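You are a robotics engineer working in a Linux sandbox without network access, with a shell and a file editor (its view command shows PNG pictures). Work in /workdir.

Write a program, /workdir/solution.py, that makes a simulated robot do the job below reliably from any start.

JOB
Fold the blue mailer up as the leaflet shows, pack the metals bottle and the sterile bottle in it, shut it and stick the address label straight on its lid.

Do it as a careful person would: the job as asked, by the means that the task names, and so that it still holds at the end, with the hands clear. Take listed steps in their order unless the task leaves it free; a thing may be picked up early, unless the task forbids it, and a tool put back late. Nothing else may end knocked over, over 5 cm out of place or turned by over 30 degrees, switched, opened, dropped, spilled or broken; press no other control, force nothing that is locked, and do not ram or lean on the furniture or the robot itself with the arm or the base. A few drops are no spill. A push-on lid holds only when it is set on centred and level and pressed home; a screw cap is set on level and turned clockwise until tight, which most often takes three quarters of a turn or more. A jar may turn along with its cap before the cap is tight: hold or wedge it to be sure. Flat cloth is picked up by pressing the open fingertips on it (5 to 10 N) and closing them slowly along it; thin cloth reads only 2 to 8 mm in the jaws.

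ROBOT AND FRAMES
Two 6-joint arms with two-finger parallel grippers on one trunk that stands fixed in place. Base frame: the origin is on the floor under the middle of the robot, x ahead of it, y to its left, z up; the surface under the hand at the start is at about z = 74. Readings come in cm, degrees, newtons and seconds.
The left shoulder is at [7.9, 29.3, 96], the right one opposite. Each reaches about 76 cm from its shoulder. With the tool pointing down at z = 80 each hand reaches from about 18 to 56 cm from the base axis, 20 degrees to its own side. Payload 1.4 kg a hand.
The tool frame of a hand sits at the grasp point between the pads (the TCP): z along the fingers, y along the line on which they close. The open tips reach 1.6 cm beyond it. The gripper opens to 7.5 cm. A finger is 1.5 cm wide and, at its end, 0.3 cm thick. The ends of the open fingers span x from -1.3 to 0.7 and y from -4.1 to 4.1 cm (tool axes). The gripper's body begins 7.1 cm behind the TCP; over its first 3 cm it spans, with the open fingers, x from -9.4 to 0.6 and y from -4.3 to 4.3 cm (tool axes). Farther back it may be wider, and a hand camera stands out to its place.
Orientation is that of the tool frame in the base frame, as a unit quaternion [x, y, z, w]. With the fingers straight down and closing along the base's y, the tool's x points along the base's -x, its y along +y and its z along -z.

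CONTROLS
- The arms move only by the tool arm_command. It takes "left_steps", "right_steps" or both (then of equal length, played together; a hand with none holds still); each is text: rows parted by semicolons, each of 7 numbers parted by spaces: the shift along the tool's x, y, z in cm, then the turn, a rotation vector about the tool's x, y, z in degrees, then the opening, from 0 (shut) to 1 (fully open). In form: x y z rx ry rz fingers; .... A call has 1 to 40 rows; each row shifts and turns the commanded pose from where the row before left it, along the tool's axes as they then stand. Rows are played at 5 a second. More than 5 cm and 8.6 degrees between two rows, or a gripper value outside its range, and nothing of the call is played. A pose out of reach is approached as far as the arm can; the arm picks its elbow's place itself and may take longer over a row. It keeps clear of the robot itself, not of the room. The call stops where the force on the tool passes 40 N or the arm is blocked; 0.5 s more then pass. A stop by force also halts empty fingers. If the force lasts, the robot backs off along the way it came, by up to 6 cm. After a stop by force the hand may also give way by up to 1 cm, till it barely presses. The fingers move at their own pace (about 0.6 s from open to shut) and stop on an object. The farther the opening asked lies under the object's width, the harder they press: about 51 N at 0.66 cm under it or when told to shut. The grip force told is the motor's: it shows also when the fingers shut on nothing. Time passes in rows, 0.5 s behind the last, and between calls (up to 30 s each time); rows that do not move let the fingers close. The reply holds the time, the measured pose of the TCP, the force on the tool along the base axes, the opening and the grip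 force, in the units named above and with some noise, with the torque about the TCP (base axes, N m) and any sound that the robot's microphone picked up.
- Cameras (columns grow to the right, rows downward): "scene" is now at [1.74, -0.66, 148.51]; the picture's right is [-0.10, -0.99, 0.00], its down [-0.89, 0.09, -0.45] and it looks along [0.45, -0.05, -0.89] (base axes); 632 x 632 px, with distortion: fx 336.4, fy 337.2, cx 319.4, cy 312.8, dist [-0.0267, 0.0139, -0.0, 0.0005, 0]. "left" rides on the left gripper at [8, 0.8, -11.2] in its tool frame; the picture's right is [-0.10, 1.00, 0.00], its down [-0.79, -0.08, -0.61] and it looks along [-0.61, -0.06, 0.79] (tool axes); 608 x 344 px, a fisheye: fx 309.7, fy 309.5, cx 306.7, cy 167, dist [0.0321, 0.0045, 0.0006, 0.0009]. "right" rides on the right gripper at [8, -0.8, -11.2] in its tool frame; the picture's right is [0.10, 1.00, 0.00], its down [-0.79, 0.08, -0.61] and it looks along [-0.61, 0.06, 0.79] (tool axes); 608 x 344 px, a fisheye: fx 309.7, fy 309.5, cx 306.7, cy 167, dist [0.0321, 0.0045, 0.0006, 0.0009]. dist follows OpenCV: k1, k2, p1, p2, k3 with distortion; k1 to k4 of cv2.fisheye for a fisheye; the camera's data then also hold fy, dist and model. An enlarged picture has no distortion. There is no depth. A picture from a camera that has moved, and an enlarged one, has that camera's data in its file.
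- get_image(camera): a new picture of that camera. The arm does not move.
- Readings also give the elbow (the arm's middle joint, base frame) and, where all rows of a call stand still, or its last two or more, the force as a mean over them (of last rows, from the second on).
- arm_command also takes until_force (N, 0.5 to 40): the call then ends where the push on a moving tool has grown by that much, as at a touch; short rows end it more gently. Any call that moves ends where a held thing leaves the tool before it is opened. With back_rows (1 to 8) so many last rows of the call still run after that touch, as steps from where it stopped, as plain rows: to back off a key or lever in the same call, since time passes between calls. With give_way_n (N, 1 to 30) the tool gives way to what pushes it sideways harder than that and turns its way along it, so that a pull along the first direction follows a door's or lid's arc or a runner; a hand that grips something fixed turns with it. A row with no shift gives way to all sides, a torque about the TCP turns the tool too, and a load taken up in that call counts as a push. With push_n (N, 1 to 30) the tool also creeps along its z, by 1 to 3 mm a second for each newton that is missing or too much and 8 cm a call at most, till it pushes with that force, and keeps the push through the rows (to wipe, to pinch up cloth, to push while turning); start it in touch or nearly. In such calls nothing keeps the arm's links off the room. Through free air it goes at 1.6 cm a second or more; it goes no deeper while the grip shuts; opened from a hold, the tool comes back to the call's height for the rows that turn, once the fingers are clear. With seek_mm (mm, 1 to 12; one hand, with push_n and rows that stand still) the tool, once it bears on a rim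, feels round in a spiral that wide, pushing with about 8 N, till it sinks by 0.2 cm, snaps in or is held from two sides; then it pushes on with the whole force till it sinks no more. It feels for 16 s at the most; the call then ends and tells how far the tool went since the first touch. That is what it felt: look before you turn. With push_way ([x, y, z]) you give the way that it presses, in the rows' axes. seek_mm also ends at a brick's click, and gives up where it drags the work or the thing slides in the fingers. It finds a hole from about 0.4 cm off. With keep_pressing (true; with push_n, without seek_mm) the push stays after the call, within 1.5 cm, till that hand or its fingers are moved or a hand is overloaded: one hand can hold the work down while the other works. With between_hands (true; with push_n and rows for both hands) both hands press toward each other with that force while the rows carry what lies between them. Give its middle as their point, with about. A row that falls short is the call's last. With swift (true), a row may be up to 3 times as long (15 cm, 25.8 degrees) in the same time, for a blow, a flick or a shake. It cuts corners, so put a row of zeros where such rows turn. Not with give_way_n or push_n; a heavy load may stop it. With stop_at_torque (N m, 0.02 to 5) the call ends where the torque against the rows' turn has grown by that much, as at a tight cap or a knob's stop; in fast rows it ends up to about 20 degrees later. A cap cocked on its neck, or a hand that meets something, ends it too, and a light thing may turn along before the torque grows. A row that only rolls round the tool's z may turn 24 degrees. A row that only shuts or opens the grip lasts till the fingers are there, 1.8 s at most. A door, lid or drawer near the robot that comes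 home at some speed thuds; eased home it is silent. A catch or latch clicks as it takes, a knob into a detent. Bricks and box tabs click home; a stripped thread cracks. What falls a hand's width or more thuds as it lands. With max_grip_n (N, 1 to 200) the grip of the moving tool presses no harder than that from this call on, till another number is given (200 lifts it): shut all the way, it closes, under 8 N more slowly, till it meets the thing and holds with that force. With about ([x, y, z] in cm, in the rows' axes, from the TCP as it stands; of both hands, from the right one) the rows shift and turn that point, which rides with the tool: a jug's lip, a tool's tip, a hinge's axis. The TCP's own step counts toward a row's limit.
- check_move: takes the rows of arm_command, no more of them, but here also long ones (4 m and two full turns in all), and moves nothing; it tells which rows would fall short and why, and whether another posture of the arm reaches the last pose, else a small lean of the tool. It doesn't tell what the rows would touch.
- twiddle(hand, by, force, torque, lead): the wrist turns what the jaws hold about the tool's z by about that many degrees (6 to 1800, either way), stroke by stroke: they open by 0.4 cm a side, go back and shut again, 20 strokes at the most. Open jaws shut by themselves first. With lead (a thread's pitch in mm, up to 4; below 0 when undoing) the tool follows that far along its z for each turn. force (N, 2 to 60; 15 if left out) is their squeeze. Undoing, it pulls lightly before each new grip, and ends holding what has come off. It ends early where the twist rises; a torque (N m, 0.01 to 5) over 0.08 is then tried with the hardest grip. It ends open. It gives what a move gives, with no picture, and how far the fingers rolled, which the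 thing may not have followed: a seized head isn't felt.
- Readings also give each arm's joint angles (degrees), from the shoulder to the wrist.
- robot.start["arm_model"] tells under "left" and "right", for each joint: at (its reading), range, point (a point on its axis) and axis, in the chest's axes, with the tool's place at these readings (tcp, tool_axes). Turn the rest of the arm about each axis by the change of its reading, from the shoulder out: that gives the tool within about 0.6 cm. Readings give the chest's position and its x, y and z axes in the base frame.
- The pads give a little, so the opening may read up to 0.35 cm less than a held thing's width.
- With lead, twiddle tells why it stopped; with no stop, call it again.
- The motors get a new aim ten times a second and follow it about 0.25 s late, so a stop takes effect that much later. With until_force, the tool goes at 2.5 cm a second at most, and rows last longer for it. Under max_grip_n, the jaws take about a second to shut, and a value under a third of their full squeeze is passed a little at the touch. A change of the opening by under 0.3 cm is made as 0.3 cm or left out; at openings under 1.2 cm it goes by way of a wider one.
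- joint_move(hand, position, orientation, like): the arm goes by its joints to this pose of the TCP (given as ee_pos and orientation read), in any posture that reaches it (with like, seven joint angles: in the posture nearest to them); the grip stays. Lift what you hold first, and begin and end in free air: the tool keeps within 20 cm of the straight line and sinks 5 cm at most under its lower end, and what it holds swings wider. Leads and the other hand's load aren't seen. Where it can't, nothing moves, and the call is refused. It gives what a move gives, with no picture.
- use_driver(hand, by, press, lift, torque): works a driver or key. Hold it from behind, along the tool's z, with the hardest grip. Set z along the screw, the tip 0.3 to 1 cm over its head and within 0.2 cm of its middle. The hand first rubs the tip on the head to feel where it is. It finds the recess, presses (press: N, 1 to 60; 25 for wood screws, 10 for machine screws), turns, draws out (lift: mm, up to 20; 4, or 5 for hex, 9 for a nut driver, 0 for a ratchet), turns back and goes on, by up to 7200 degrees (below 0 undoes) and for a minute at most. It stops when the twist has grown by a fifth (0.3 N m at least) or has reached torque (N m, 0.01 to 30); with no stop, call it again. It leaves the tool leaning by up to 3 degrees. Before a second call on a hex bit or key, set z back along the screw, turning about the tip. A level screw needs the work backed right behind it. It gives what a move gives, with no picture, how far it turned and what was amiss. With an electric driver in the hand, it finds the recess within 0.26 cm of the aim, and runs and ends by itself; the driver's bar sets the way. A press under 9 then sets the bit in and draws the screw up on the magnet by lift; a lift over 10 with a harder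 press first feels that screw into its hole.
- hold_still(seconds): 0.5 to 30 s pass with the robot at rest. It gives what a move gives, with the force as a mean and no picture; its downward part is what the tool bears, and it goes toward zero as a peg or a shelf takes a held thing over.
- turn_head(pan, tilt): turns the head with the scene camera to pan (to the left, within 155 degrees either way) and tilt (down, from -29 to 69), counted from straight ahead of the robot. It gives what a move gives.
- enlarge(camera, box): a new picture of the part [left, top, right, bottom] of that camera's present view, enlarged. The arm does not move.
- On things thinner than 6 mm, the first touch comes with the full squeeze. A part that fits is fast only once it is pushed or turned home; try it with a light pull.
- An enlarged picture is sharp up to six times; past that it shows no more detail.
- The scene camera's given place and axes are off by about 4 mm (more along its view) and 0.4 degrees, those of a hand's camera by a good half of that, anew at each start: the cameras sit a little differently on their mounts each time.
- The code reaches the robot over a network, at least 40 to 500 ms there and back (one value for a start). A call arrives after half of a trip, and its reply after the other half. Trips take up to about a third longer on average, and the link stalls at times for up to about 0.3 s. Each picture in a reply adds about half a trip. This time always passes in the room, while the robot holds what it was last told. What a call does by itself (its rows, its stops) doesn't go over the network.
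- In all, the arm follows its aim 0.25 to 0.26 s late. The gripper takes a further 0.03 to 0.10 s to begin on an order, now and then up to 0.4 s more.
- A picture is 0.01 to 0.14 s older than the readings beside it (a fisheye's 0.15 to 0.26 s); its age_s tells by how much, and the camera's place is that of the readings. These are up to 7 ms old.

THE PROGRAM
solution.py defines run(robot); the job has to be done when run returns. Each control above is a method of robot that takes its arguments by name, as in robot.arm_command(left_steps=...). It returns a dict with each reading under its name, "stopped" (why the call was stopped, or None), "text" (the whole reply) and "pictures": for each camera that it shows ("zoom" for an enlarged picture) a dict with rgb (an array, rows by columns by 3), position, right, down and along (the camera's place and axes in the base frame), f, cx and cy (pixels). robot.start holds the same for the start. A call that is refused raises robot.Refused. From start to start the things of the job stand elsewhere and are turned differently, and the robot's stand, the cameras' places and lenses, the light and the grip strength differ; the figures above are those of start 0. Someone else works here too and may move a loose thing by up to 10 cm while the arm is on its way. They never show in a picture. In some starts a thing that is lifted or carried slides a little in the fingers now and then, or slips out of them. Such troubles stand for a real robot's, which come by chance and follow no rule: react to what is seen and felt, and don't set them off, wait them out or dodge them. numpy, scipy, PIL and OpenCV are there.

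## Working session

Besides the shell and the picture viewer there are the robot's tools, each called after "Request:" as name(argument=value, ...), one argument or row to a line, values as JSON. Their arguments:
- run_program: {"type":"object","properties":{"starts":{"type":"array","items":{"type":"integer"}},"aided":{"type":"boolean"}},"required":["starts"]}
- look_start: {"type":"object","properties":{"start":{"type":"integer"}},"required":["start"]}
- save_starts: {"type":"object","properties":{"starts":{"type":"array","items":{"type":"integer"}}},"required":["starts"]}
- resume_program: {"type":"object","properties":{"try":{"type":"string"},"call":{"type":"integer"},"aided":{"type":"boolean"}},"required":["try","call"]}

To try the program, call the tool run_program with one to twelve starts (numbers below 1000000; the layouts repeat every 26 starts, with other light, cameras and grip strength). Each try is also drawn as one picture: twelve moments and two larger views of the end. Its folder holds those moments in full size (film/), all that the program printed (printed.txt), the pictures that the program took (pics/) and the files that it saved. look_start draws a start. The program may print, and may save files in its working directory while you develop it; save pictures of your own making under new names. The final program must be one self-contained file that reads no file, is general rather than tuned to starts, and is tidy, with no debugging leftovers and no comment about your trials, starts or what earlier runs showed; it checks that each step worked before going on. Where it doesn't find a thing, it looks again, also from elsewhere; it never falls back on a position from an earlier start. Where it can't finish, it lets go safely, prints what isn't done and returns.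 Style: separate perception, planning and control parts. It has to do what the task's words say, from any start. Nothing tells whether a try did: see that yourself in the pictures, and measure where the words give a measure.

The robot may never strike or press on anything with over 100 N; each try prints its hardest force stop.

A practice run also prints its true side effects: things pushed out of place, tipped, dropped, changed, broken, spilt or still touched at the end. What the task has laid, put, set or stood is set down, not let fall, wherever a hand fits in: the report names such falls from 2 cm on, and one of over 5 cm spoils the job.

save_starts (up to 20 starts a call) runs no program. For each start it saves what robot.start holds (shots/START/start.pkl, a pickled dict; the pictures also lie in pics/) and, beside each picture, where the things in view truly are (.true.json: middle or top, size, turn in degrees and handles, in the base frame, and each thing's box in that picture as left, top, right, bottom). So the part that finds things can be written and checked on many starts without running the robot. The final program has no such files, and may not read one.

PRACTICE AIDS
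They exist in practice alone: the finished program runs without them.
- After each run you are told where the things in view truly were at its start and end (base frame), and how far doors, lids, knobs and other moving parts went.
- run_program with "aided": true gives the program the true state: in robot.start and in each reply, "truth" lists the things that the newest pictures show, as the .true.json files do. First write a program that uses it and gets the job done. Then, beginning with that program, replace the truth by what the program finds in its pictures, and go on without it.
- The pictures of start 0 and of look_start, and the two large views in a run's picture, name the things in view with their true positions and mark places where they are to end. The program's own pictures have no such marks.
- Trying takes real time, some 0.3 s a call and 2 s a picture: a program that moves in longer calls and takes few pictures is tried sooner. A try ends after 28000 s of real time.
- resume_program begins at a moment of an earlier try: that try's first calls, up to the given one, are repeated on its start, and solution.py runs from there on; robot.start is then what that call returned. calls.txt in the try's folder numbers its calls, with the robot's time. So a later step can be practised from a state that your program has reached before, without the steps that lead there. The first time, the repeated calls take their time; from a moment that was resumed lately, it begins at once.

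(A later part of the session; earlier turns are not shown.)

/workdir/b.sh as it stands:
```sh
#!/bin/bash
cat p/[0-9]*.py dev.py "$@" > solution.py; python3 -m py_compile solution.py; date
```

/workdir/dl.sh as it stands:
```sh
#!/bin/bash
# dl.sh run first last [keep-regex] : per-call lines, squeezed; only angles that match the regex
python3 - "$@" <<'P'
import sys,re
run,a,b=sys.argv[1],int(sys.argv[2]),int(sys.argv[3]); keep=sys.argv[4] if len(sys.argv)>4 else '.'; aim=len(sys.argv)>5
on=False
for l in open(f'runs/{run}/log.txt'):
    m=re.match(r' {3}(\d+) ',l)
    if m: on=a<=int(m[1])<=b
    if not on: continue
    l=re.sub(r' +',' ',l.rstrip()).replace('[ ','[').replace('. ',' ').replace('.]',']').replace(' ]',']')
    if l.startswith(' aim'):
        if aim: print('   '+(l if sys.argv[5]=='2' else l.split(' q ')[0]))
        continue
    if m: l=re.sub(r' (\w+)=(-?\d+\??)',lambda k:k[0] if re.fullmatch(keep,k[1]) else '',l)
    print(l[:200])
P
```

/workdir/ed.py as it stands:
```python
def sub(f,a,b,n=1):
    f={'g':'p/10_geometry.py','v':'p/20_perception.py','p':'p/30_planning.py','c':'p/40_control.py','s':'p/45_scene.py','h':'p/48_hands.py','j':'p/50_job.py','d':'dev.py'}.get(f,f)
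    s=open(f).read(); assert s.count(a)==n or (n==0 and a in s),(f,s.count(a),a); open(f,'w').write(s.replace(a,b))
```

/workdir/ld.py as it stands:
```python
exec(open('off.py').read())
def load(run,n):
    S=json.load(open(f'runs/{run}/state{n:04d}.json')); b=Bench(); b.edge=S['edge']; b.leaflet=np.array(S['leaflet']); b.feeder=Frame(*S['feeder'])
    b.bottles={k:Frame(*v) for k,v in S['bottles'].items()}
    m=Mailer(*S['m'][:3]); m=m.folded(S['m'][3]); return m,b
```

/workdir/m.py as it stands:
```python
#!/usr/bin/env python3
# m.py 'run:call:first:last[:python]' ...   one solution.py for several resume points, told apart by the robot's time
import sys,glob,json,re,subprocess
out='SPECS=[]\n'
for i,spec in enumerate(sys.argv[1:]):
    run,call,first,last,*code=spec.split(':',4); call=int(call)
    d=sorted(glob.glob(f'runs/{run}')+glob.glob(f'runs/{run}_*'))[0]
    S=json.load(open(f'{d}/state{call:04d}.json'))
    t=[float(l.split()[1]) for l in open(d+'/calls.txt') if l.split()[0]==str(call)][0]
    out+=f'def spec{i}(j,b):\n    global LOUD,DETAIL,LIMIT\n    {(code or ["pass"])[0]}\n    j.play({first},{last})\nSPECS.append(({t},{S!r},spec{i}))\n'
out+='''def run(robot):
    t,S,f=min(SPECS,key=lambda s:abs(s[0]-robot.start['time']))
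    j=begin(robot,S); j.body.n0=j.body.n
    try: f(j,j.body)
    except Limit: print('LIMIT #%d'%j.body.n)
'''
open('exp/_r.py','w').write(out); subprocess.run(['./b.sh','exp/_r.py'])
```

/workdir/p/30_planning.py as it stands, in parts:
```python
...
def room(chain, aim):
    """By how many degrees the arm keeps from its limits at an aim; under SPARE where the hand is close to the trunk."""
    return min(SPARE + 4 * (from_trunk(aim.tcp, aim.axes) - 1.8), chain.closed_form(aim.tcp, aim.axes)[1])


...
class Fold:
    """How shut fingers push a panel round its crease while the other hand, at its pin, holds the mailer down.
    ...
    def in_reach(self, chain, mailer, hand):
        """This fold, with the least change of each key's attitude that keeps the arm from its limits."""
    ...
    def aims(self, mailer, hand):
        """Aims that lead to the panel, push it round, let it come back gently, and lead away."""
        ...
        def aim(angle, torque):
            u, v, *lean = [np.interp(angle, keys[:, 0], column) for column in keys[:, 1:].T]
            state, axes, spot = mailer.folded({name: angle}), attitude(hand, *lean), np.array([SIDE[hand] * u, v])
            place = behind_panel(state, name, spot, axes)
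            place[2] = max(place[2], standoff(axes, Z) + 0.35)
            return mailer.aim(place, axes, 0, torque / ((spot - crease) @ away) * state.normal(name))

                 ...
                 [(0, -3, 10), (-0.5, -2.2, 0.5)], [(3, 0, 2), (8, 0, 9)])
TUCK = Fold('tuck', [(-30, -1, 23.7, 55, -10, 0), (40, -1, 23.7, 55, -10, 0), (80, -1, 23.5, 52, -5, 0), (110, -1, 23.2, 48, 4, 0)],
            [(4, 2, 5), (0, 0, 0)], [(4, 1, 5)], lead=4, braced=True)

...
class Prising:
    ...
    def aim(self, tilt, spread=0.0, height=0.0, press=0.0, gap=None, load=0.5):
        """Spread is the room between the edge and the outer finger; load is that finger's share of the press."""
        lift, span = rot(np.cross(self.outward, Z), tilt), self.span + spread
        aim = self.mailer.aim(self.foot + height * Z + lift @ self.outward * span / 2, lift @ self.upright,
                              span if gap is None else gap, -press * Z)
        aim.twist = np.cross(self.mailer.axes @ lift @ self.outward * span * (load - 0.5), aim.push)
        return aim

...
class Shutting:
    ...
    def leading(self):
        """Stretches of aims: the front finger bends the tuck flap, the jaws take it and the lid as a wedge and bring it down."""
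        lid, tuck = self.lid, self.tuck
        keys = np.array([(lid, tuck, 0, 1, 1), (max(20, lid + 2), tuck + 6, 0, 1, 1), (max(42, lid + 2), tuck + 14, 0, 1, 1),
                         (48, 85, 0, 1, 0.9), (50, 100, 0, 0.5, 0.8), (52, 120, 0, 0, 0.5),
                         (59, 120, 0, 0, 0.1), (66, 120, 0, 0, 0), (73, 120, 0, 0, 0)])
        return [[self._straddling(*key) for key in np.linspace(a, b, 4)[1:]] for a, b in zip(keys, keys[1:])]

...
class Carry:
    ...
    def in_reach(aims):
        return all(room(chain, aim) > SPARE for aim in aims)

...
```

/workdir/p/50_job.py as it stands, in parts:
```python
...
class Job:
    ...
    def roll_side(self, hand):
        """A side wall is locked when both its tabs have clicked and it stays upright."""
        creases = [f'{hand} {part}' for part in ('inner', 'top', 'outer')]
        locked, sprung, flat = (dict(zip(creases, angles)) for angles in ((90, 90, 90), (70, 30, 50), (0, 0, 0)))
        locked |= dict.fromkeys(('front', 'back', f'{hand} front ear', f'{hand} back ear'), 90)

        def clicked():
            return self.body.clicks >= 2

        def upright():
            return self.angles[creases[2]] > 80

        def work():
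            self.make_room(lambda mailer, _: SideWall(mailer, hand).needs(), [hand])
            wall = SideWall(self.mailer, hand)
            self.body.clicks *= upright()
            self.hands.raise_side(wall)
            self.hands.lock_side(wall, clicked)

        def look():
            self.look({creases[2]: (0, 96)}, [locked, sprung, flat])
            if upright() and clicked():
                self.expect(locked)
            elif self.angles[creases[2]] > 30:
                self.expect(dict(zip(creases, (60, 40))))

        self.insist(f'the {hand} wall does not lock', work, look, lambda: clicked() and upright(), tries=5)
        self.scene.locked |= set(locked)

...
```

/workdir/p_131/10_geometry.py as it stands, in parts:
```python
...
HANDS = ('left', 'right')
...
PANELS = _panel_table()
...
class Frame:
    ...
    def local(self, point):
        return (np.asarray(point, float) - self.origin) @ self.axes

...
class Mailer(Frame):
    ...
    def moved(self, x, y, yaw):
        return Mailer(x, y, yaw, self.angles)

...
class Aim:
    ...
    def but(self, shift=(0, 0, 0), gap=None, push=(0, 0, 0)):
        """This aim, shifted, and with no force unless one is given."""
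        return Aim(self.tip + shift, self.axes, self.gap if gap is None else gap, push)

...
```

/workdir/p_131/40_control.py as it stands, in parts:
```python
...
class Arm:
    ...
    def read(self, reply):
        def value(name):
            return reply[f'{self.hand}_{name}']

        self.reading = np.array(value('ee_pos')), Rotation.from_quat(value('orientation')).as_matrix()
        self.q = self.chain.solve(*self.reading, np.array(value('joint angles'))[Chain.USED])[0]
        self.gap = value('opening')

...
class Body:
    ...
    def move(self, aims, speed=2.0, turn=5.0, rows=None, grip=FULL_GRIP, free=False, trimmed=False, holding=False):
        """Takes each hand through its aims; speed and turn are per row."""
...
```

Request:
resume_program(
  try="132_start214",
  call=489,
  aided=true,
)

```text
start 214: the program ran to its end; ended at 1173 s after 64 calls; force stops 0; side effects: kit mailer right side is still touched; picture: runs/136_start214/film.png
truly, at the start (base frame, cm): blue mailer middle [39.0, 12.2, 74.1], turned -99.0 degrees; metals bottle middle [44.2, 32.5, 75.9], turned -60.0 degrees; blue mailer inside top [39.4, 12.2, 74.2], turned -99.0 degrees; sterile bottle middle [55.3, 30.4, 75.7], turned -34.0 degrees; address label middle [45.3, -30.7, 81.5], turned -58.0 degrees; blue mailer right front ear middle [29.7, 1.9, 74.1], turned to -0.0 degrees (shut 90.0, open 0.0); blue mailer right inner wall middle [36.4, -5.1, 74.1], turned to 0.0 degrees (shut 90.0, open 0.0); blue mailer right wall top middle [36.8, -2.4, 74.1], turned to 0.0 degrees (shut 90.0, open 0.0); blue mailer right outer wall middle [37.2, 0.3, 74.1], turned to 0.0 degrees (shut 90.0, open 0.0); blue mailer left front ear middle [33.2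, 24.9, 74.1], turned to -0.0 degrees (shut 90.0, open 0.0); blue mailer left outer wall middle [40.9, 24.2, 74.1], turned to -0.0 degrees (shut 90.0, open 0.0); blue mailer left wall top middle [41.3, 26.9, 74.1], turned to -0.0 degrees (shut 90.0, open 0.0); blue mailer left inner wall middle [41.7, 29.5, 74.1], turned to -0.0 degrees (shut 90.0, open 0.0); blue mailer front wall middle [31.4, 13.4, 74.1], turned to -0.0 degrees (shut 90.0, open 0.0); blue mailer left back ear middle [48.4, 22.6, 74.1], turned to 0.0 degrees (shut 90.0, open 0.0); blue mailer right back ear middle [44.8, -0.4, 74.1], turned to 0.0 degrees (shut 90.0, open 0.0)
truly, at the end (base frame, cm): blue mailer middle [40.8, 18.5, 74.1], turned -96.0 degrees; metals bottle middle [55.0, 36.6, 75.7], turned -90.0 degrees; blue mailer inside top [41.2, 18.4, 74.2], turned -96.0 degrees; sterile bottle middle [52.0, 48.1, 75.7], turned -120.0 degrees; address label middle [45.3, -30.7, 81.5], turned -58.0 degrees; blue mailer right front ear middle [36.9, 9.5, 76.4], turned to 89.5 degrees (shut 90.0, open 0.0); blue mailer right inner wall middle [39.9, 9.4, 76.6], turned to 84.1 degrees (shut 90.0, open 0.0); blue mailer right outer wall middle [39.9, 8.9, 76.6], turned to 89.5 degrees (shut 90.0, open 0.0); blue mailer right wall top middle [39.9, 9.1, 79.1], turned to 95.5 degrees (shut 90.0, open 0.0); blue mailer front wall middle [35.6, 19.0, 76.6], turned to 90.1 degrees (shut 90.0, open 0.0); blue mailer right lid wing middle [45.0, 7.5, 84.5], turned to 16.1 degrees (shut 90.0, open 0.0); blue mailer back wall middle [46.2, 17.9, 76.6], turned to 88.3 degrees (shut 90.0, open 0.0); blue mailer lid middle [46.5, 17.9, 84.3], turned to -1.2 degrees (shut 90.0, open 0.0); blue mailer tuck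 flap middle [46.9, 17.8, 91.6], turned to -0.8 degrees (shut 90.0, open 0.0); blue mailer left front ear middle [38.7, 28.7, 76.4], turned to 73.7 degrees (shut 90.0, open 0.0); blue mailer left back ear middle [45.0, 28.2, 76.5], turned to 71.9 degrees (shut 90.0, open 0.0)
truly, parts that move: blue mailer right front ear turns from 90 (shut) to 0 (open) degrees: -0 at the start, -0 to 89.9 on the way, 89.5 at the end; blue mailer right inner wall turns from 90 (shut) to 0 (open) degrees: 0 at the start, 0 to 97.3 on the way, 84.1 at the end; blue mailer right wall top turns from 90 (shut) to 0 (open) degrees: 0 at the start, 0 to 96.9 on the way, 95.5 at the end; blue mailer right outer wall turns from 90 (shut) to 0 (open) degrees: 0 at the start, 0 to 90.6 on the way, 89.5 at the end; blue mailer left front ear turns from 90 (shut) to 0 (open) degrees: -0 at the start, -0 to 92 on the way, 73.7 at the end; blue mailer left outer wall turns from 90 (shut) to 0 (open) degrees: -0 at the start, -1.4 to 7.9 on the way, 0.7 at the end; blue mailer left wall top turns from 90 (shut) to 0 (open) degrees: -0 at the start, -0 to 149.7 on the way, 91 at the end; blue mailer left inner wall turns from 90 (shut) to 0 (open) degrees: -0 at the start, -0 to 15.3 on the way, 4.6 at the end
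LIMIT #553
```

```bash
cd /workdir && ./dl.sh 135_start214 461 500 'R[OTI]' | grep -v "^ *$" | sed 's/L\[[^|]*F\[[^]]*\] R/R/' | cut -c1-110 | head -30; ./m.py "132_start214:460:5:4:DETAIL=('raise_side',); j.on=('',); LIMIT=50; j.roll_side('left')" "132_start214:489:5:4:DETAIL=('raise_side',); j.on=('',); LIMIT=75; j.roll_side('left')"
```

```text
 465 L[-4.5 -5.2 9]4.6/0 <28 F[-1 -3 1] | [-0.3 0.4] -1 RT=85
 467 L[-4.6 -4.9 3]4.6/0 <28 F[-0 -0 1] | [-0.3 0.4] -1 RI=95 RT=85?
 468 L[-4.5 -5.3 2.8]0.2/60 <28 F[-0 -0 2] | [-0.4 0.2] 0 RI=95 RT=85?
 469 R[18.1 0.7 7.6]4.5/0 <57 F[1 -1 -1] | [-0.4 0.2] 0 RI=95 RO=90 RT=85
 470 R[15.4 0.7 5.1]4.5/0 <56 F[2 -1 2] | [-0.4 0.2] 0 RI=95 RO=90 RT=85
 471 R[11.4 0.3 5.3]2.9/0 <56 F[3 -3 1] | [-0.4 0.2] 0 RI=95 RO=90 RT=85
 472 R[10.1 -0.3 5.3]3.5/0 <56 F[2 -1 2] | [-0.3 0.2] 0 RI=95 RO=90 RT=85
 473 R[9.5 -0.9 4.7]3.8/0 <55 F[3 -2 1] | [-0.3 0.2] 0 RI=95 RO=90 RT=85
 474 R[9.3 -0.8 3.8]4.1/0 <55 F[2 -2 2] | [-0.3 0.2] 0 RI=95 RO=90 RT=85
 475 R[9.1 -1.4 2.8]3.8/0 <40 F[1 -1 -3] | [-0.3 0.2] 0 RI=95 RO=90 RT=85
 476 R[9 -1 2.7]3.5/0 <25 F[4 -3 1] | [-0.3 0.2] 0 RI=95 RO=90 RT=85
 477 R[8.7 -0.9 2.3]2.5/0 <14 F[6 -3 1] | [-0.3 0.2] 0 RI=95 RO=90 RT=85
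 478 R[8.6 -0.9 2.4]2.5/0 <13 F[4 -3 1] | [-0.5 0.3] 0 RI=95 RO=90 RT=85
 479 R[8.6 -0.9 2.4]2.5/0 <13 F[6 -2 2] | [-0.5 0.3] 0 RI=95 RO=90 RT=85
 480 R[8.6 -0.9 2.4]2.5/1 <13 F[5 -2 2] | [-0.5 0.3] 0 RI=95 RO=90 RT=85
 481 R[8.7 -0.9 2]1.6/0 <-2 F[7 -2 1] | [-1.6 0.6] -1 RI=95 RO=90 RT=85
 482 R[8.7 -0.9 2]0.6/13 <-2 F[5 -2 0] | [-1.2 0.6] -1 RI=96 RO=90 RT=85
 lock_side#482-506 right clicks 0
 look#508 (39.2 19.1 -96)d[-0.5 -0.2]-0 ov0.96 RO=90 RT=96(30) RI=84(70)
 tow#508-515 left -> [39 19 -90]
 look#517 (39.3 19.2 -90)d[-0.4 -0.2]+0 ov0.96 RT=96(40) RI=84(60)
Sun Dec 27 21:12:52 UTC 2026
```

Request:
resume_program(
  try="132_start214",
  call=489,
  aided=true,
)

```text
start 214: the program ran to its end; ended at 1139 s after 52 calls; force stops 0; side effects: none; picture: runs/137_start214/film.png
truly, at the start (base frame, cm): blue mailer middle [39.0, 12.2, 74.1], turned -99.0 degrees; metals bottle middle [44.2, 32.5, 75.9], turned -60.0 degrees; blue mailer inside top [39.4, 12.2, 74.2], turned -99.0 degrees; sterile bottle middle [55.3, 30.4, 75.7], turned -34.0 degrees; address label middle [45.3, -30.7, 81.5], turned -58.0 degrees; blue mailer right front ear middle [29.7, 1.9, 74.1], turned to -0.0 degrees (shut 90.0, open 0.0); blue mailer right inner wall middle [36.4, -5.1, 74.1], turned to 0.0 degrees (shut 90.0, open 0.0); blue mailer right wall top middle [36.8, -2.4, 74.1], turned to 0.0 degrees (shut 90.0, open 0.0); blue mailer right outer wall middle [37.2, 0.3, 74.1], turned to 0.0 degrees (shut 90.0, open 0.0); blue mailer left front ear middle [33.2, 24.9, 74.1], turned to -0.0 degrees (shut 90.0, open 0.0); blue mailer left outer wall middle [40.9, 24.2, 74.1], turned to -0.0 degrees (shut 90.0, open 0.0); blue mailer left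 wall top middle [41.3, 26.9, 74.1], turned to -0.0 degrees (shut 90.0, open 0.0); blue mailer left inner wall middle [41.7, 29.5, 74.1], turned to -0.0 degrees (shut 90.0, open 0.0); blue mailer front wall middle [31.4, 13.4, 74.1], turned to -0.0 degrees (shut 90.0, open 0.0); blue mailer left back ear middle [48.4, 22.6, 74.1], turned to 0.0 degrees (shut 90.0, open 0.0); blue mailer right back ear middle [44.8, -0.4, 74.1], turned to 0.0 degrees (shut 90.0, open 0.0)
truly, at the end (base frame, cm): blue mailer middle [41.6, 15.9, 74.1], turned -93.0 degrees; metals bottle middle [55.0, 36.6, 75.7], turned -90.0 degrees; blue mailer inside top [42.0, 15.9, 74.2], turned -93.0 degrees; sterile bottle middle [52.3, 52.3, 75.7], turned -90.0 degrees; address label middle [45.3, -30.7, 81.5], turned -58.0 degrees; blue mailer right lid wing middle [46.0, 5.2, 84.5], turned to 16.5 degrees (shut 90.0, open 0.0); blue mailer right wall top middle [41.1, 6.6, 79.1], turned to 84.1 degrees (shut 90.0, open 0.0); blue mailer right front ear middle [38.0, 6.8, 76.5], turned to 89.5 degrees (shut 90.0, open 0.0); blue mailer right outer wall middle [41.1, 6.3, 76.6], turned to 89.5 degrees (shut 90.0, open 0.0); blue mailer right inner wall middle [41.1, 6.9, 76.7], turned to 95.1 degrees (shut 90.0, open 0.0); blue mailer left lid wing middle [47.7, 26.2, 84.5], turned to 0.2 degrees (shut 90.0, open 0.0); blue mailer left wall top middle [42.2, 25.3, 79.1], turned to 96.0 degrees (shut 90.0, open 0.0); blue mailer right back ear middle [44.1, 6.4, 76.5], turned to 89.5 degrees (shut 90.0, open 0.0); blue mailer left front ear middle [39.1, 25.5, 76.5], turned to 89.5 degrees (shut 90.0, open 0.0); blue mailer left outer wall middle [42.2, 25.5, 76.6], turned to 89.5 degrees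 (shut 90.0, open 0.0); blue mailer left inner wall middle [42.1, 25.1, 76.6], turned to 84.4 degrees (shut 90.0, open 0.0)
truly, parts that move: blue mailer right front ear turns from 90 (shut) to 0 (open) degrees: -0 at the start, -0 to 89.5 on the way, 89.5 at the end; blue mailer right inner wall turns from 90 (shut) to 0 (open) degrees: 0 at the start, 0 to 95.1 on the way, 95.1 at the end; blue mailer right wall top turns from 90 (shut) to 0 (open) degrees: 0 at the start, 0 to 84.8 on the way, 84.1 at the end; blue mailer right outer wall turns from 90 (shut) to 0 (open) degrees: 0 at the start, 0 to 89.5 on the way, 89.5 at the end; blue mailer left front ear turns from 90 (shut) to 0 (open) degrees: -0 at the start, -0 to 90 on the way, 89.5 at the end; blue mailer left outer wall turns from 90 (shut) to 0 (open) degrees: -0 at the start, -0 to 90.6 on the way, 89.5 at the end; blue mailer left wall top turns from 90 (shut) to 0 (open) degrees: -0 at the start, -0 to 102.2 on the way, 96 at the end; blue mailer left inner wall turns from 90 (shut) to 0 (open) degrees: -0 at the start, -0 to 109 on the way, 84.4 at the end
THROUGH #541
```

```bash
cd /workdir && ./dl.sh 137_start214 490 545 'L[OTI]' | grep -v "^ *$" | sed 's/ R\[[^|]*|/ |/' | cut -c1-110 | sed -n '1,26p'; ./dl.sh 132_start209 560 600 'tuck|lid' 1 | cut -c1-150 | grep -v "^ *$" | head -5; grep -n "^ [a-z!]\|^==" runs/132_start209/log.txt | sed -n '/== 6/,$p' | cut -c1-130 | head -40
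```

```text
 511 | [-0.3 0.4] 0 LI=5? LT=92?
 513 | [-0.3 0.4] 0 LI=5? LT=92?
 514 | [-0.3 0.2] -1 LI=5? LT=92?
 515 L[-23.3 0.4 6.1]0.0/46 <58 F[3 -3 1] | [-0.3 0.2] -1 LI=5 LT=92
 516 L[-23.2 0.9 1.9]0.0/46 <58 F[4 -3 2] | [-0.3 0.2] -1 LI=5 LT=92
 517 L[-23.2 0.8 1.8]0.0/46 <58 F[4 -3 2] | [-0.2 0.2] -1 LI=5 LT=92
 518 L[-12.4 0.8 1.7]0.0/46 <59 F[-4 2 -3] | [-0.2 0.2] -1 LI=5 LT=92
 519 L[-12.9 1.2 1]0.0/46 <57 F[-2 4 -7] | [-0.6 1] 0 LI=5 LO=25 LT=92
 520 L[-11.5 1 3.1]0.0/46 <57 F[-3 2 -4] | [-0.5 0.9] 1 LI=5 LO=61 LT=92
 521 L[-10.8 0.6 3.9]0.0/45 <58 F[-5 2 -3] | [-0.5 0.8] 1 LI=5 LO=78 LT=92
 522 L[-11.2 0.3 5.2]3.0/1 <56 F[-1 3 -3] | [-0.5 0.8] 1 LI=5 LO=60 LT=91
 523 L[-10.2 0 5.3]3.4/0 <56 F[-2 3 -2] | [-0.5 0.8] 1 LI=5 LO=70 LT=91
 524 L[-9.3 -0.3 5]3.9/0 <56 F[-4 2 -2] | [-0.4 0.8] 1 LI=5 LO=81 LT=91
 525 L[-9.2 -0.6 4]4.2/0 <54 F[-5 3 -3] | [-0.4 0.8] 1 LI=5 LO=75 LT=93
 526 L[-8.5 -1 3.8]3.7/0 <42 F[-2 4 -1] | [-0.4 0.8] 1 LI=7 LO=87 LT=97
 527 L[-8.3 -1.1 3.3]3.2/1 <27 F[-2 2 0] | [-0.4 0.8] 1 LI=22 LO=89 LT=102
 528 L[-8.5 -1 2.5]2.3/0 <14 F[-1 3 1] | [-0.4 0.8] 1 LI=48 LO=89 LT=101
 529 L[-8.6 -1.1 2.4]2.3/0 <14 F[-1 2 -0] | [-0.4 0.6] 1 LI=48 LO=89 LT=102
 530 L[-8.5 -1.1 2.4]2.3/1 <14 F[-1 3 0] | [-0.4 0.6] 1 LI=48 LO=89 LT=102
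 531 L[-8.5 -1.1 2.4]2.3/1 <14 F[-2 3 0] | [-0.4 0.6] 1 LI=48 LO=90 LT=102
 532 L[-8.6 -1.2 2]1.7/12 <-1 F[-0 -0 5] | [-0.2 0.5] 1 LI=60 LO=90 LT=102
 STOP 533 stopped in row 2 (left hand): the held thing left the tool; the commanded pose is now the measured o
 533 L[-8.9 -1.1 2.1]1.0/0 <-2 F[-0 1 2] | [-0 0.5] 0 LI=100 LO=89 LT=76
 534 L[-8.8 -1.1 2.1]0.6/54 <-2 F[-0 1 6] | [0.1 0.6] 0 LI=108 LO=90 LT=72
 SOUND 537 heard: click, click
 lock_side#534-539 left clicks 2
 560 L[-8.4 -1.6 2.3]2.4/0 <13 F[-1 0 -1] | [0.2 0.1] -2
    aim [26.3 -8.3 17] push [0 0 0]
 STOP 561 stopped in row 7 (left hand): the held thing left the tool; the commanded pose is now the measured one
 561 L[-9.4 -1.1 2.5]1.6/0 <-3 F[0 1 0] | [0.3 1] 0
    aim [-9.2 -1 2] push [0.5 0 -3]
1013:== 6 folding the wings and the tuck flap
1026: tow#569-576 right -> [ 42.   2. -92.]
1031: look#579 (41.9 2.1 -92)d[-0.1 -0.2]+1 ov0.97 
1038: hold_lid#579-583 left 0.11/55
1082: push_round#583-598 right tuck 0.0
1114: pinch_wing#598-609 right 0.36/55
1119: let_go_of_lid#609-611 left
1154: pinch_wing#611-623 left 4.17/53
1171: look#632 (43.9 3.2 -94)d[-0.1 -0.2]+0 ov0.95 LW=60 RW=104(109)
1174: side#635 lid=0(2) tuck=44(54)
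1202: pinch_wing#639-648 left 0.43/7
1231: pinch_wing#650-660 right 0.50/37
1248: look#669 (46.0 3.7 -95)d[-0.1 -0.2]+0 ov0.96 lid=1? LW=103(108) RW=104(110)
1251: side#672 lid=1(3) tuck=44(51)
1253:== 7 packing the bottles
1258: find#677 metals  [ 45.  51. -91.] d [-0.4 -0.5] -2
1259: find#678 sterile [59. 36. 26.] d [-0.6 -0. ] 2
1278: carry#678-690 sterile left (40, 180, 0, 0) -> [46.  1. 85.]
1281: find#694 metals  [ 45.  51. -92.] d [-0.4 -0.5] -3
1282: find#695 sterile [46.  1. 86.] d [-0.2 -0.2] 1
1283: look#696 (46.0 3.7 -95)d[-0.1 -0.1]+0 ov0.96 lid=1?
1302: carry#696-708 metals  left (40, 0, 0, 0) -> [ 47.   7. -95.]
1305: find#712 metals  [ 48.   6. -93.] d [ 0.1 -0.2] 1
1306: find#713 sterile [46.  1. 86.] d [-0.2 -0.2] 1
1307: look#714 (46.0 3.7 -95)d[-0.1 -0.1]+0 ov0.96 lid=1?
1309:== 8 shutting the lid
1312: side#717 lid=1(2) tuck=44(60)
1329: look#727 (46.4 3.4 -97)d[-0.2 -0.2]+0 ov0.96 lid=36? tuck=45(55) RW=101(110)
1332: side#730 lid=36(36) tuck=45(33)
1346: shift#730-736 -> [ 46.   3. -90.]
1351: look#739 (46.4 3.4 -90)d[-0.2 -0.2]+0 ov0.96 tuck=45(35) RW=101(110)
1410: shut#739-769 left
1415: look#772 (40.3 3.7 -106)d[-0.2 -0.2]+0 ov0.96 lid=54? RW=101(110)
1418: side#775 lid=54(54) tuck=35(33)
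1432: shift#775-781 -> [ 43.   4. -90.]
1437: look#784 (43.1 3.9 -90)d[-0.1 -0.1]+1 ov0.97 RW=101(110)
1498: shut#784-815 left
1503: look#818 (38.1 4.4 -108)d[-0.1 -0.2]-0 ov0.96 lid=54 RW=101(110)
1506: side#821 lid=54(52) tuck=37(36)
1520: shift#821-827 -> [ 43.   4. -90.]
```

```bash
cd /workdir && ./dl.sh 132_start209 586 598 'tuck|lid' 1 | cut -c1-140 | paste - - | sed 's/  */ /g' | cut -c1-190; echo; ./dl.sh 132_start209 746 764 'tuck|lid' 1 | paste - - | sed 's/  */ /g; s/ R\[[^|]*|/ |/' | cut -c1-170
```

```text
 586 L[-6.5 5.8 11.4]0.1/55 <72 F[-3 -0 6] R[-0.9 6.9 18.3]0.0/42 <55 F[-3 10 -1] | [-0.1 0] -1	 aim [-6.6 5.5 10.8] push [0 0 0]
 aim [-1 6.7 18.4] push [0 0 0]	 587 L[-6.5 5.4 11.4]0.1/55 <73 F[-2 -1 6] R[-0.9 5.9 18.4]0.0/42 <55 F[-2 10 1] | [-0.1 -0.2] -1 tuck=8
 aim [-6.6 5.5 10.8] push [-0 0.6 0.1]	 aim [-1 5.7 18.6] push [-0 -1.5 -0.3]
 588 L[-6.4 5.4 11.4]0.1/55 <73 F[-2 -2 5] R[-0.9 5.3 18.4]0.0/42 <56 F[-1 11 1] | [-0.1 -0.2] -2 tuck=15	 aim [-6.6 5.5 10.8] push [-0 0.7 0.5]
 aim [-1 4.4 18.3] push [0 -1.8 -1.2]	 589 L[-6.5 5.4 11.3]0.1/55 <73 F[-1 -3 5] R[-0.9 4.5 18.1]0.0/42 <55 F[-1 10 1] | [-0.1 -0.2] -2 tuck=32
 aim [-6.6 5.5 10.8] push [-0 0.7 0.6]	 aim [-1 4.1 18.1] push [0 -1.8 -1.5]
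 590 L[-6.4 5.4 11.3]0.1/55 <73 F[-2 -4 4] R[-1 3.5 17.8]0.0/43 <54 F[-1 10 3] | [-0.1 -0.3] -2 tuck=52	 aim [-6.6 5.5 10.8] push [0 0.6 1]
 aim [-1 3.3 17.4] push [-0 -1.5 -2.4]	 591 L[-6.5 5.4 11.3]0.1/56 <72 F[-1 -1 3] R[-0.9 3.1 17.4]0.0/42 <54 F[-1 9 5] | [-0.1 -0.3] -2 tuck=60
 aim [-6.6 5.5 10.8] push [-0 0.3 1.3]	 aim [-1 2.9 16.4] push [-0 -0.8 -3.3]
 592 L[-6.5 5.4 11.3]0.1/55 <73 F[0 -7 -1] R[-0.9 3 17.1]0.0/41 <53 F[2 9 8] | [-0.1 -0.3] -2 tuck=65	 aim [-6.6 5.5 10.8] push [0 0.2 1.4]
 aim [-1 2.8 16.1] push [0 -0.5 -3.6]	 593 L[-6.4 5.4 11.4]0.1/55 <73 F[-1 -7 -2] R[-0.9 3 17]0.0/42 <53 F[1 6 8] | [-0.2 -0.3] -2 tuck=68
 aim [-6.6 5.5 10.8] push [-0 0 1.6]	 aim [-1 2.8 15.7] push [0 -0.1 -3.9]
 594 L[-6.5 5.5 11.3]0.1/55 <73 F[-2 -2 0] R[-0.9 3 16.7]0.0/42 <52 F[2 5 9] | [-0.2 -0.3] -2 tuck=71	 aim [-6.6 5.5 10.8] push [-0 0 1.6]
 aim [-1 2.8 15.7] push [0 -0.1 -3.9]	 595 L[-6.4 5.6 11.3]0.1/55 <73 F[-4 0 -0] R[-0.9 3 16.5]0.0/42 <51 F[1 5 10] | [-0.2 -0.3] -2 lid=3 tuck=75
 aim [-6.6 5.5 10.8] push [-0 -0.1 1.7]	 aim [-1 2.9 15.5] push [0 0.3 -4.1]
 596 L[-6.4 5.6 11.3]0.1/55 <73 F[-1 2 -0] R[-1.1 3.1 16.3]0.0/42 <50 F[2 3 11] | [-0.2 -0.3] -2 lid=3 tuck=78	 aim [-6.6 5.5 10.8] push [0 -0.3 1.7]
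 aim [-1 2.9 15.3] push [-0 0.8 -4.3]	 597 L[-6.4 5.6 11.3]0.1/55 <73 F[-2 2 1] R[-1.1 3.1 16.3]0.0/42 <50 F[3 4 10] | [-0.2 -0.3] -2 lid=3 tuck=79
 aim [-6.6 5.5 10.8] push [0 -0.3 1.7]	 aim [-1 2.9 15.3] push [-0 0.8 -4.3]
 598 L[-6.4 5.3 11.5]0.1/55 <73 F[1 -4 2] R[3 4.6 22.7]0.0/43 <54 F[-1 1 -2] | [-0.2 -0.4] -1 tuck=45	 aim [-6.6 5.5 10.8] push [0 0 0]
 aim [3 4.7 22.8] push [0 0 0]	 push_round#583-598 right tuck 0.0

 746 L[4.2 -1.2 20.6]2.5/0 <31 F[-1 -2 -2] | [-0.3 -0.1] -1 lid=35 tuck=45	 aim [4.3 -1 19.7] push [0 0 0]
 747 L[4.3 -1.1 16.9]2.5/0 <31 F[0 0 2] | [-0.3 -0.1] -1 lid=35 tuck=45	 aim [4.3 -1 16.7] push [0 0 0]
 748 L[4.2 -1.7 14.3]3.1/0 <31 F[-1 1 3] | [-0.2 -0] -1 lid=38 tuck=45	 aim [4.3 -1.8 14.3] push [0 0.6 -0.6]
 749 L[4.4 -2 13.6]3.8/0 <31 F[0 1 3] | [-0.2 -0] -1 lid=43 tuck=45	 aim [4.3 -2.2 13.2] push [-0 1.3 -1.2]
 750 L[4.3 -2.1 10.7]5.0/2 <30 F[0 -2 4] | [-0.2 -0] -1 lid=61 tuck=50	 aim [4.3 -1.7 10.7] push [-0 3.1 -2.1]
 751 L[4.5 -0.2 10.3]4.5/0 <32 F[1 -0 3] | [-0.2 -0] -1 lid=60 tuck=44	 aim [4.3 -1.6 9.8] push [0 2.9 -2]
 752 L[4.6 -0.2 10.3]4.5/0 <32 F[-0 -1 2] | [-0.2 -0] -1 lid=60 tuck=44	 aim [4.3 -1.6 9.8] push [0 2.9 -2]
 753 L[4.4 -0.7 10]4.5/0 <31 F[1 1 1] | [-0.4 -0.3] -2 lid=60 tuck=44	 aim [4.3 -1.6 9.8] push [0 2.9 -2]
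 754 L[4.1 -1.3 9]3.6/0 <30 F[-1 1 3] | [-0.5 -0.5] -2 lid=66 tuck=44	 aim [4.3 -1.3 9.1] push [0 2.2 -2.2]
 755 L[3.6 -4 6.7]3.7/0 <27 F[2 3 0] | [-0.7 -2.6] -7 lid=85 tuck=44	 aim [4.3 -1.7 8.2] push [0 0.5 -1.9]
 756 L[4.1 -3.1 7.2]3.7/0 <29 F[2 3 -0] | [-0.3 -2] -4 lid=83 tuck=44	 aim [4.3 -1.7 8.2] push [0 0.5 -1.9]
 757 L[4 -2.7 7.3]3.7/0 <30 F[1 3 -1] | [-0.3 -2] -4 lid=82 tuck=44	 aim [4.3 -1.7 8.2] push [0 0.5 -1.9]
 758 L[4.3 -2 7.5]3.7/0 <33 F[2 4 -1] | [-0.3 -1.8] -4 lid=82 tuck=44	 aim [4.3 -2 7.3] push [0 0 -1.6]
 759 L[4.7 -1.8 7]3.6/0 <36 F[-0 1 2] | [-0 -1.5] -3 lid=87 tuck=41	 aim [4.3 -2.2 6.3] push [0 0 -1.2]
 760 L[4.7 -1.8 7]3.6/0 <35 F[0 1 4] | [-0 -1.4] -3 lid=87 tuck=41	 aim [4.3 -2.2 6.3] push [0 0 -1.2]
 761 L[4.7 -1.8 7]3.6/0 <36 F[-0 -0 5] | [-0 -1.4] -3 lid=87 tuck=40	 aim [4.3 -2.2 6.3] push [0 0 -1.2]
 762 L[3.9 -3.6 6.5]3.6/0 <30 F[-2 -4 1] | [-0.6 -3.2] -9 lid=87 tuck=40	 aim [4.3 -2.8 6.9] push [0 0 -2.5]
 763 L[3.7 -4.5 6.1]5.5/0 <29 F[-1 -3 2] | [-0.7 -4.7] -13 lid=87 tuck=40	 aim [4.3 -3.9 6.7] push [0 0 -4]
 764 L[3.9 -4.7 6.2]7.5/0 <30 F[-0 6 7] | [-0.5 -5.7] -15 lid=87 tuck=38	 aim [4.3 -5 5.9] push [0 0 -6]
```

```bash
cd /workdir && for d in runs/1[23][0-9]_start*; do [ -f $d/log.txt ] && echo "$(basename $d | sed 's/_start/:/') $(grep -o 'side#[0-9]* lid=[^ ]* tuck=[^ ]*' $d/log.txt | sed 's/side#[0-9]* lid=//; s/ tuck=/,/' | head -5 | tr '\n' ' ') shuts $(grep -c '^ shut#' $d/log.txt)"; done | grep "," | tail -34
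```

```text
120:1 -4?(0),1?(-9) -3(-2),69(63) -4(-3),69(66)  shuts 1
120:12 0?(3),1(-6) 0?(3),1(-6) 0?(3),1(-9)  shuts 0
120:9 -1?(0),65(60) -1(0),61(57) 14(16),65(51) 16(18),65(54) 12(12),50(39)  shuts 2
121:9 -1(0),61(60) 32?(32),65(57) 91?(88),88?(75)  shuts 1
122:12 1?(4),66(45) 1?(3),66(51) 1?(4),66(48)  shuts 0
123:12 0(2),52(54) 1(2),52(57) -1(2),50(54) 32(32),52(48) 91(86),89?(81)  shuts 1
124:11 0(0),58(57) -1(2),58(57) 32(32),59(48) 92(87),88(78)  shuts 1
124:2 0?(4),60(51) 1?(3),60(57) -1(2),59(54) 32(33),60(54) 24(24),62(54)  shuts 4
124:24 -1(2),67(54) 1(4),67(48) 0(2),68(93) 31(30),68(45) 24(22),64(42)  shuts 4
124:6 1?(4),54(45) 1(3),54(51) -1(2),54(60) 32(30),55(42) 24(24),52(36)  shuts 4
125:2 32(33),60(57) 24(24),75(66)  shuts 1
126:2 32(33),60(54) 91(90),89(69)  shuts 1
127:108 0(3),58(54) 0(3),58(51) 32(32),58(54) 91(88),88?(75)  shuts 1
127:109 1(3),55(48) 0(2),55(51) 31(30),55(45) 92(87),88(78)  shuts 1
127:111 0(0),56(60) 0(2),56(57) 33(33),57(45) 92(87),88?(78)  shuts 1
127:112 -7?(-6),68(69) -7(-4),68(69) 33(32),68(60) 92(88),88?(78)  shuts 1
127:114 0(2),65(57) -1(2),64(57) 33(32),65(60) 92(90),88?(78)  shuts 1
127:117 0?(2),63(60) 0(3),63(57) 32(33),63(54) 91(90),88(75)  shuts 1
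130:119 -1?(2),59(57) -1(2),58(60) 33(32),59(51) 91(88),89?(78)  shuts 1
130:120 0(3),41(54) 0(3),41(51) 32(32),53(42) 92(87),88(81)  shuts 1
130:121 -1?(2),64(54) -1(2),64(54) 33(32),64(54) 91?(87),88?(81)  shuts 1
130:122 0(0),49(57) 0(0),49(60) 32(32),63(57) 91(88),88?(78)  shuts 1
130:123 -1(2),59(57) -1(2),59(57) 32(32),59(48) 92(88),88?(78)  shuts 1
130:124 0(3),65(51) -1(3),65(57) 32(30),66(51) 91(87),88?(81)  shuts 1
130:125 0(2),65(57) 0(2),64(54) 32(33),65(57) 91?(88),89?(78)  shuts 1
130:126 0?(4),67(48) 0(3),66(51) 31(30),68(57) 92(87),88(81)  shuts 1
130:127 1(3),64(48) 0(2),63(54) 34(33),64(54) 91(86),88?(81)  shuts 1
130:129 0?(3),58(54) 0(3),56(48) 30(30),58(45) 91(90),88?(78)  shuts 1
130:133 0?(2),62(54) 0(2),62(54) 28(27),63(60) 91(90),88?(75)  shuts 1
130:144 -1(2),56(57) -1(2),56(51) 33(30),56(51) 91(87),89?(81)  shuts 1
132:209 0(2),44(54) 1(3),44(51) 1(2),44(60) 36(36),45(33) 54(54),35(33)  shuts 4
132:216 0?(0),59(54) 0(0),59(57) 34?(32),59(54) 91?(87),88?(78)  shuts 1
```

```bash
cd /workdir && python3 - <<'E'
exec(open('ed.py').read())
sub('p','''TUCK = Fold('tuck', [(-30, -1, 23.7, 55, -10, 0), (40, -1, 23.7, 55, -10, 0), (80, -1, 23.5, 52, -5, 0), (110, -1, 23.2, 48, 4, 0)],
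            [(4, 2, 5), (0, 0, 0)], [(4, 1, 5)], lead=4, braced=True)''','''TUCK = Fold('tuck', [(-30, -1, 23.7, 55, -10, 0), (35, -1, 23.7, 55, -10, 0), (75, -1, 23.6, 52, 8, 0), (112, -1, 23.4, 48, 24, 0)],
            [(4, 2, 5), (0, 0, 0)], [(4, 1, 5)], lead=4, braced=True)''')
sub('p','''(max(42, lid + 2), tuck + 14, 0, 1, 1),
                         (48, 85, 0, 1, 0.9), (50, 100, 0, 0.5, 0.8), (52, 120, 0, 0, 0.5),
                         (59, 120, 0, 0, 0.1), (66, 120, 0, 0, 0), (73, 120, 0, 0, 0)])''','''(max(50, lid + 2), tuck + 14, 0, 1, 1),
                         (54, 85, 0, 1, 0.9), (55, 100, 0, 0.5, 0.8), (56, 120, 0, 0, 0.5),
                         (61, 120, 0, 0, 0.1), (67, 120, 0, 0, 0), (73, 120, 0, 0, 0)])''')
sub('j',"lambda: clicked() and upright(), tries=5)","lambda: clicked() and upright(), upright, tries=5)")
E
cat > t75.py <<'E'
exec(open('ld.py').read())
print(PANELS['tuck'],PANELS['lid'][1])
m,b=load('132_start209',579)
for x,y in ((42,2),(38,2),(46,2),(40,-6),(40,10)):
  for h in HANDS:
    mm=m.moved(x,y,-90); f=TUCK.in_reach(CH[h],mm,h); be,fo,ba,af=f.aims(mm,h)
    print(x,y,h,[tuple(int(v) for v in k[3:]) for k in f.keys],[int(room(CH[h],a)) for a in fo[::5]+fo[-1:]])
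for a in fo[::3]+fo[-1:]: print(mm.local(a.tip),end=' ')
E
python3 t75.py
```

```text
('lid', (0, 20.64), (0, 1), [(8.35, 20.64), (8.35, 22.9), (8.15, 23.8), (7.7, 24.5), (7.0, 24.95), (6.1, 25.1), (-6.1, 25.1), (-7.0, 24.95), (-7.7, 24.5), (-8.15, 23.8), (-8.35, 22.9), (-8.35, 20.64)]) (0, 10.3)
42 2 left [(55, -10, 0), (55, -10, 0), (52, 8, 0), (48, 24, 0)] [5, 17, 29, 38, 46, 52]
42 2 right [(55, -5, 0), (55, -10, 0), (52, 8, 0), (48, 24, 0)] [10, 18, 26, 40, 49, 55]
38 2 left [(55, -10, 0), (55, -10, 0), (52, 8, 0), (48, 24, 0)] [33, 33, 33, 39, 44, 41]
38 2 right [(55, -10, 0), (55, -10, 0), (52, 8, 0), (48, 24, 0)] [30, 35, 35, 41, 44, 41]
46 2 left [(63, 0, 0), (55, -5, 0), (52, 8, 0), (48, 24, 0)] [3, 9, 11, 34, 45, 50]
46 2 right [(63, 0, -15), (55, -5, 0), (52, 8, 0), (48, 24, 0)] [5, 7, 7, 29, 47, 53]
40 -6 left [(55, -10, 0), (55, -10, 0), (52, 8, 0), (48, 24, 0)] [10, 21, 32, 43, 52, 49]
40 -6 right [(55, -10, 0), (55, -10, 0), (52, 8, 0), (48, 24, 0)] [20, 28, 32, 37, 43, 49]
40 10 left [(55, -10, 0), (55, -10, 0), (52, 8, 0), (48, 24, 0)] [18, 21, 25, 35, 41, 45]
40 10 right [(55, -5, 0), (55, -10, 0), (52, 8, 0), (48, 24, 0)] [8, 16, 23, 45, 52, 49]
[-1.   8.4 17.3] [-1.   7.2 18.2] [-1.   6.1 18.5] [-1.   5.1 18.5] [-1.   4.1 18.1] [-1.   3.3 17.5] [-1.   2.8 16.6] [-1.   2.7 15.6] [-1.   2.9 14.7] [-1.   2.9 14.7] 
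```

```bash
cd /workdir && ./m.py "132_start209:579:6:6:DETAIL=('push_round',); j.on=('tuck','lid'); LIMIT=22" "132_start209:739:5:4:DETAIL=('shut',); j.on=('tuck','lid'); j.bench.bottles.clear(); j.hands.shut('left'); j.hands.rest(); j.hands.look_from_side()"
```

```text
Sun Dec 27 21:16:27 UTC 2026
```

Request:
resume_program(
  try="132_start209",
  call=739,
  aided=true,
)

```text
start 209: the program crashed; ended at 1878 s after 8 calls; force stops 1, the hardest at 40 N; side effects: none; picture: runs/138_start209/film.png
truly, at the start (base frame, cm): blue mailer middle [45.6, -7.4, 74.1], turned -111.0 degrees; metals bottle middle [53.3, 21.8, 75.7], turned -35.0 degrees; blue mailer inside top [46.0, -7.6, 74.2], turned -111.0 degrees; sterile bottle middle [62.7, 16.3, 75.7], turned -4.0 degrees; address label middle [58.2, -35.3, 81.5], turned -103.0 degrees; blue mailer right front ear middle [34.2, -15.5, 74.1], turned to -0.0 degrees (shut 90.0, open 0.0); blue mailer right wall top middle [40.2, -21.2, 74.1], turned to 0.0 degrees (shut 90.0, open 0.0); blue mailer right inner wall middle [39.2, -23.7, 74.1], turned to 0.0 degrees (shut 90.0, open 0.0); blue mailer right outer wall middle [41.2, -18.7, 74.1], turned to 0.0 degrees (shut 90.0, open 0.0); blue mailer right back ear middle [48.5, -21.0, 74.1], turned to 0.0 degrees (shut 90.0, open 0.0); blue mailer front wall middle [38.4, -4.6, 74.1], turned to 0.0 degrees (shut 90.0, open 0.0); blue mailer back wall middle [52.9, -10.3, 74.1], turned to -0.0 degrees (shut 90.0, open 0.0); blue mailer right lid wing middle [56.3, -23.0, 74.1], turned to 0.0 degrees (shut 90.0, open 0.0); blue mailer lid middle [60.0, -13.1, 74.1], turned to -0.0 degrees (shut 90.0, open 0.0); blue mailer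 left front ear middle [42.7, 6.2, 74.1], turned to -0.0 degrees (shut 90.0, open 0.0); blue mailer left outer wall middle [50.0, 3.8, 74.1], turned to -0.0 degrees (shut 90.0, open 0.0)
truly, at the end (base frame, cm): blue mailer middle [46.2, 3.7, 74.1], turned -91.0 degrees; metals bottle middle [47.6, 6.3, 75.9], turned -90.0 degrees; blue mailer inside top [46.6, 3.6, 74.2], turned -91.0 degrees; sterile bottle middle [47.1, 0.7, 75.9], turned 90.0 degrees; address label middle [58.2, -35.3, 81.5], turned -103.0 degrees; blue mailer back wall middle [51.5, 3.5, 76.6], turned to 90.8 degrees (shut 90.0, open 0.0); blue mailer right back ear middle [48.9, -5.8, 76.4], turned to 89.5 degrees (shut 90.0, open 0.0); blue mailer lid middle [48.4, 3.6, 83.3], turned to 35.1 degrees (shut 90.0, open 0.0); blue mailer right inner wall middle [46.0, -5.4, 76.7], turned to 92.6 degrees (shut 90.0, open 0.0); blue mailer right outer wall middle [46.0, -5.9, 76.6], turned to 89.5 degrees (shut 90.0, open 0.0); blue mailer right wall top middle [46.0, -5.7, 79.1], turned to 86.6 degrees (shut 90.0, open 0.0); blue mailer right lid wing middle [46.6, -4.8, 82.4], turned to 100.9 degrees (shut 90.0, open 0.0); blue mailer right front ear middle [43.0, -5.6, 76.4], turned to 89.5 degrees (shut 90.0, open 0.0); blue mailer front wall middle [40.9, 3.8, 76.6], turned to 90.0 degrees (shut 90.0, open 0.0); blue mailer left back ear middle [49.4, 12.9, 76.4], turned to 89.5 degrees (shut 90.0, open 0.0); blue mailer left inner wall middle [46.4, 12.7, 76.6], turned to 84.1 degrees (shut 90.0, open 0.0)
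truly, parts that move: blue mailer right front ear turns from 90 (shut) to 0 (open) degrees: -0 at the start, -2.7 to 157.9 on the way, 89.5 at the end; blue mailer right wall top turns from 90 (shut) to 0 (open) degrees: 0 at the start, -0.1 to 89.2 on the way, 86.6 at the end; blue mailer right inner wall turns from 90 (shut) to 0 (open) degrees: 0 at the start, -0.1 to 115.7 on the way, 92.6 at the end; blue mailer right outer wall turns from 90 (shut) to 0 (open) degrees: 0 at the start, 0 to 90.6 on the way, 89.5 at the end; blue mailer right back ear turns from 90 (shut) to 0 (open) degrees: 0 at the start, -45.2 to 146.1 on the way, 89.5 at the end; blue mailer front wall turns from 90 (shut) to 0 (open) degrees: 0 at the start, 0 to 138.6 on the way, 90 at the end; blue mailer back wall turns from 90 (shut) to 0 (open) degrees: -0 at the start, -0.5 to 158.3 on the way, 90.8 at the end; blue mailer right lid wing turns from 90 (shut) to 0 (open) degrees: 0 at the start, 0 to 172 on the way, 100.9 at the end
Traceback (most recent call last):
  File "solution.py", line 2987, in run
    try: f(j,j.body)
         ~^^^^^^^^^^
  File "solution.py", line 2981, in spec1
    DETAIL=('shut',); j.on=('tuck','lid'); j.bench.bottles.clear(); j.hands.shut('left'); j.hands.rest(); j.hands.look_from_side()
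                                                                    ~~~~~~~~~~~~^^^^^^^^
  File "solution.py", line 2926, in g
    try: r=f(s,*a,**k)
           ~^^^^^^^^^^
  File "solution.py", line 2306, in shut
    self.pin({other: stop}, 16, BACKSTOP_APPROACH)
    ~~~~~~~~^^^^^^^^^^^^^^^^^^^^^^^^^^^^^^^^^^^^^^
  File "solution.py", line 2926, in g
    try: r=f(s,*a,**k)
           ~^^^^^^^^^^
  File "solution.py", line 2103, in pin
    self.press(aims, force)
    ~~~~~~~~~~^^^^^^^^^^^^^
  File "solution.py", line 2092, in press
    self.body.move({hand: [aim, aim.but(push=-force * Z)] for hand, aim in aims.items()}, speed=0.5)
    ~~~~~~~~~~~~~~^^^^^^^^^^^^^^^^^^^^^^^^^^^^^^^^^^^^^^^^^^^^^^^^^^^^^^^^^^^^^^^^^^^^^^^^^^^^^^^^^^
  File "solution.py", line 1861, in move
    self._play(poses, grip, holding)
    ~~~~~~~~~~^^^^^^^^^^^^^^^^^^^^^^
  File "solution.py", line 1943, in _play
    raise Stopped(stopped)
<run_path>.Stopped: stopped in row 6 (right hand): the arm was blocked (hand on something outside); the commanded pose is now the measured one
```

```bash
cd /workdir && diff -rq p p_131; ls runs | tail -3; cat runs/138_start209/log.txt | sed 's/  */ /g' | cut -c1-230 | tail -14; echo ---; ./dl.sh 132_start209 740 745 'zz' 2 | cut -c1-220
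```

```text
Files p/30_planning.py and p_131/30_planning.py differ
Files p/48_hands.py and p_131/48_hands.py differ
Files p/50_job.py and p_131/50_job.py differ
136_start214
137_start214
138_start209
 744 R[10.3 9.1 5.4]5.0/0 <60 F[ 1. -3. 1.] | [-0.2 0.2] 0 lid=35 tuck=45
 746 R[2.2 6. 3.5]5.0/0 <60 F[-0. 9. -3.] | [-0.3 -0.2] -1 lid=35 tuck=45?
 STOP 747 stopped in row 6 (right hand): the arm was blocked (hand on something outside); the commanded pose is now the 
 747 R[1.8 6.4 3.9]5.0/0 <62 F[1. 0. 3.] | [-0.3 -0.2] -1 lid=35 tuck=45?
 !pin#743-747: stopped in row 6 (right hand): the arm was blocked (hand on something outside); 
 !shut#743-747: stopped in row 6 (right hand): the arm was blocked (hand on something outside); 
---
 740 R[10.4 8.9 5.3]5.0/0 <60 F[1 -8 1] | [-0.2 0.2] 0
    aim [10.2 9 5.4] push [0 0 0] q [9 77 41 46 31 14] lag [-0 -0.1 0.2 -0.5 -0.5 -0.2] trim [0 0 -0 0 -0 -0] off 1.2 1 20
 742 R[2.3 6 3.4]5.0/0 <60 F[-0 9 -2] | [-0.2 -0.1] -1
    aim [2.2 6 3.4] push [0 0 0] q [18 73 55 25 35 29] lag [-0 -0.5 1 -0.9 0.1 0.2] trim [0 0 -0 0 -0 -0] off 1.6 2 8
 743 R[2.1 6.3 3.4]4.9/0 <60 F[0 1 17] | [-0.3 -0.1] -1
    aim [2.2 6 2.4] push [0 0 -16] q [18 74 57 24 37 29] lag [-0.1 0.9 0.2 -0.1 0 -0.2] trim [0 0 -0 0 -0 -0] off 12.0 19 6
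 744 R[2.2 6.4 3.4]4.9/0 <60 F[-1 -1 16] | [-0.3 -0.1] -1
    aim [2.1 6.3 3.4] push [0 0 -16] q [17 74 56 24 37 29] lag [0.1 -0 0.2 -0.2 -0.1 0.1] trim [0 0 -0 0 -0 -0] off 9.9 17 2
 745 R[2.2 6.4 3.4]4.9/0 <60 F[1 -1 16] | [-0.3 -0.1] -1
    aim [2.2 6.4 3.4] push [0 0 -16] q [18 74 56 24 37 29] lag [-0.2 0.1 -0 -0.1 -0.1 0.3] trim [0 0 -0 0 -0 -0] off 10.0 17 2
```

```bash
cd /workdir && python3 - <<'E'
exec(open('ed.py').read())
sub('h',"self.body.move({hand: [aim, aim.but(push=-force * Z)] for hand, aim in aims.items()}, speed=0.5)","self.body.move({hand: [aim, aim.but(push=-0.7 * force * Z)] for hand, aim in aims.items()}, speed=0.5)")
E
./m.py "132_start209:579:6:6:DETAIL=('push_round',); j.on=('tuck','lid'); LIMIT=22" "132_start209:739:5:4:DETAIL=('shut',); j.on=('tuck','lid'); j.bench.bottles.clear(); j.hands.shut('left'); j.hands.rest(); j.hands.look_from_side()"
```

```text
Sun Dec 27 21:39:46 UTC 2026
```

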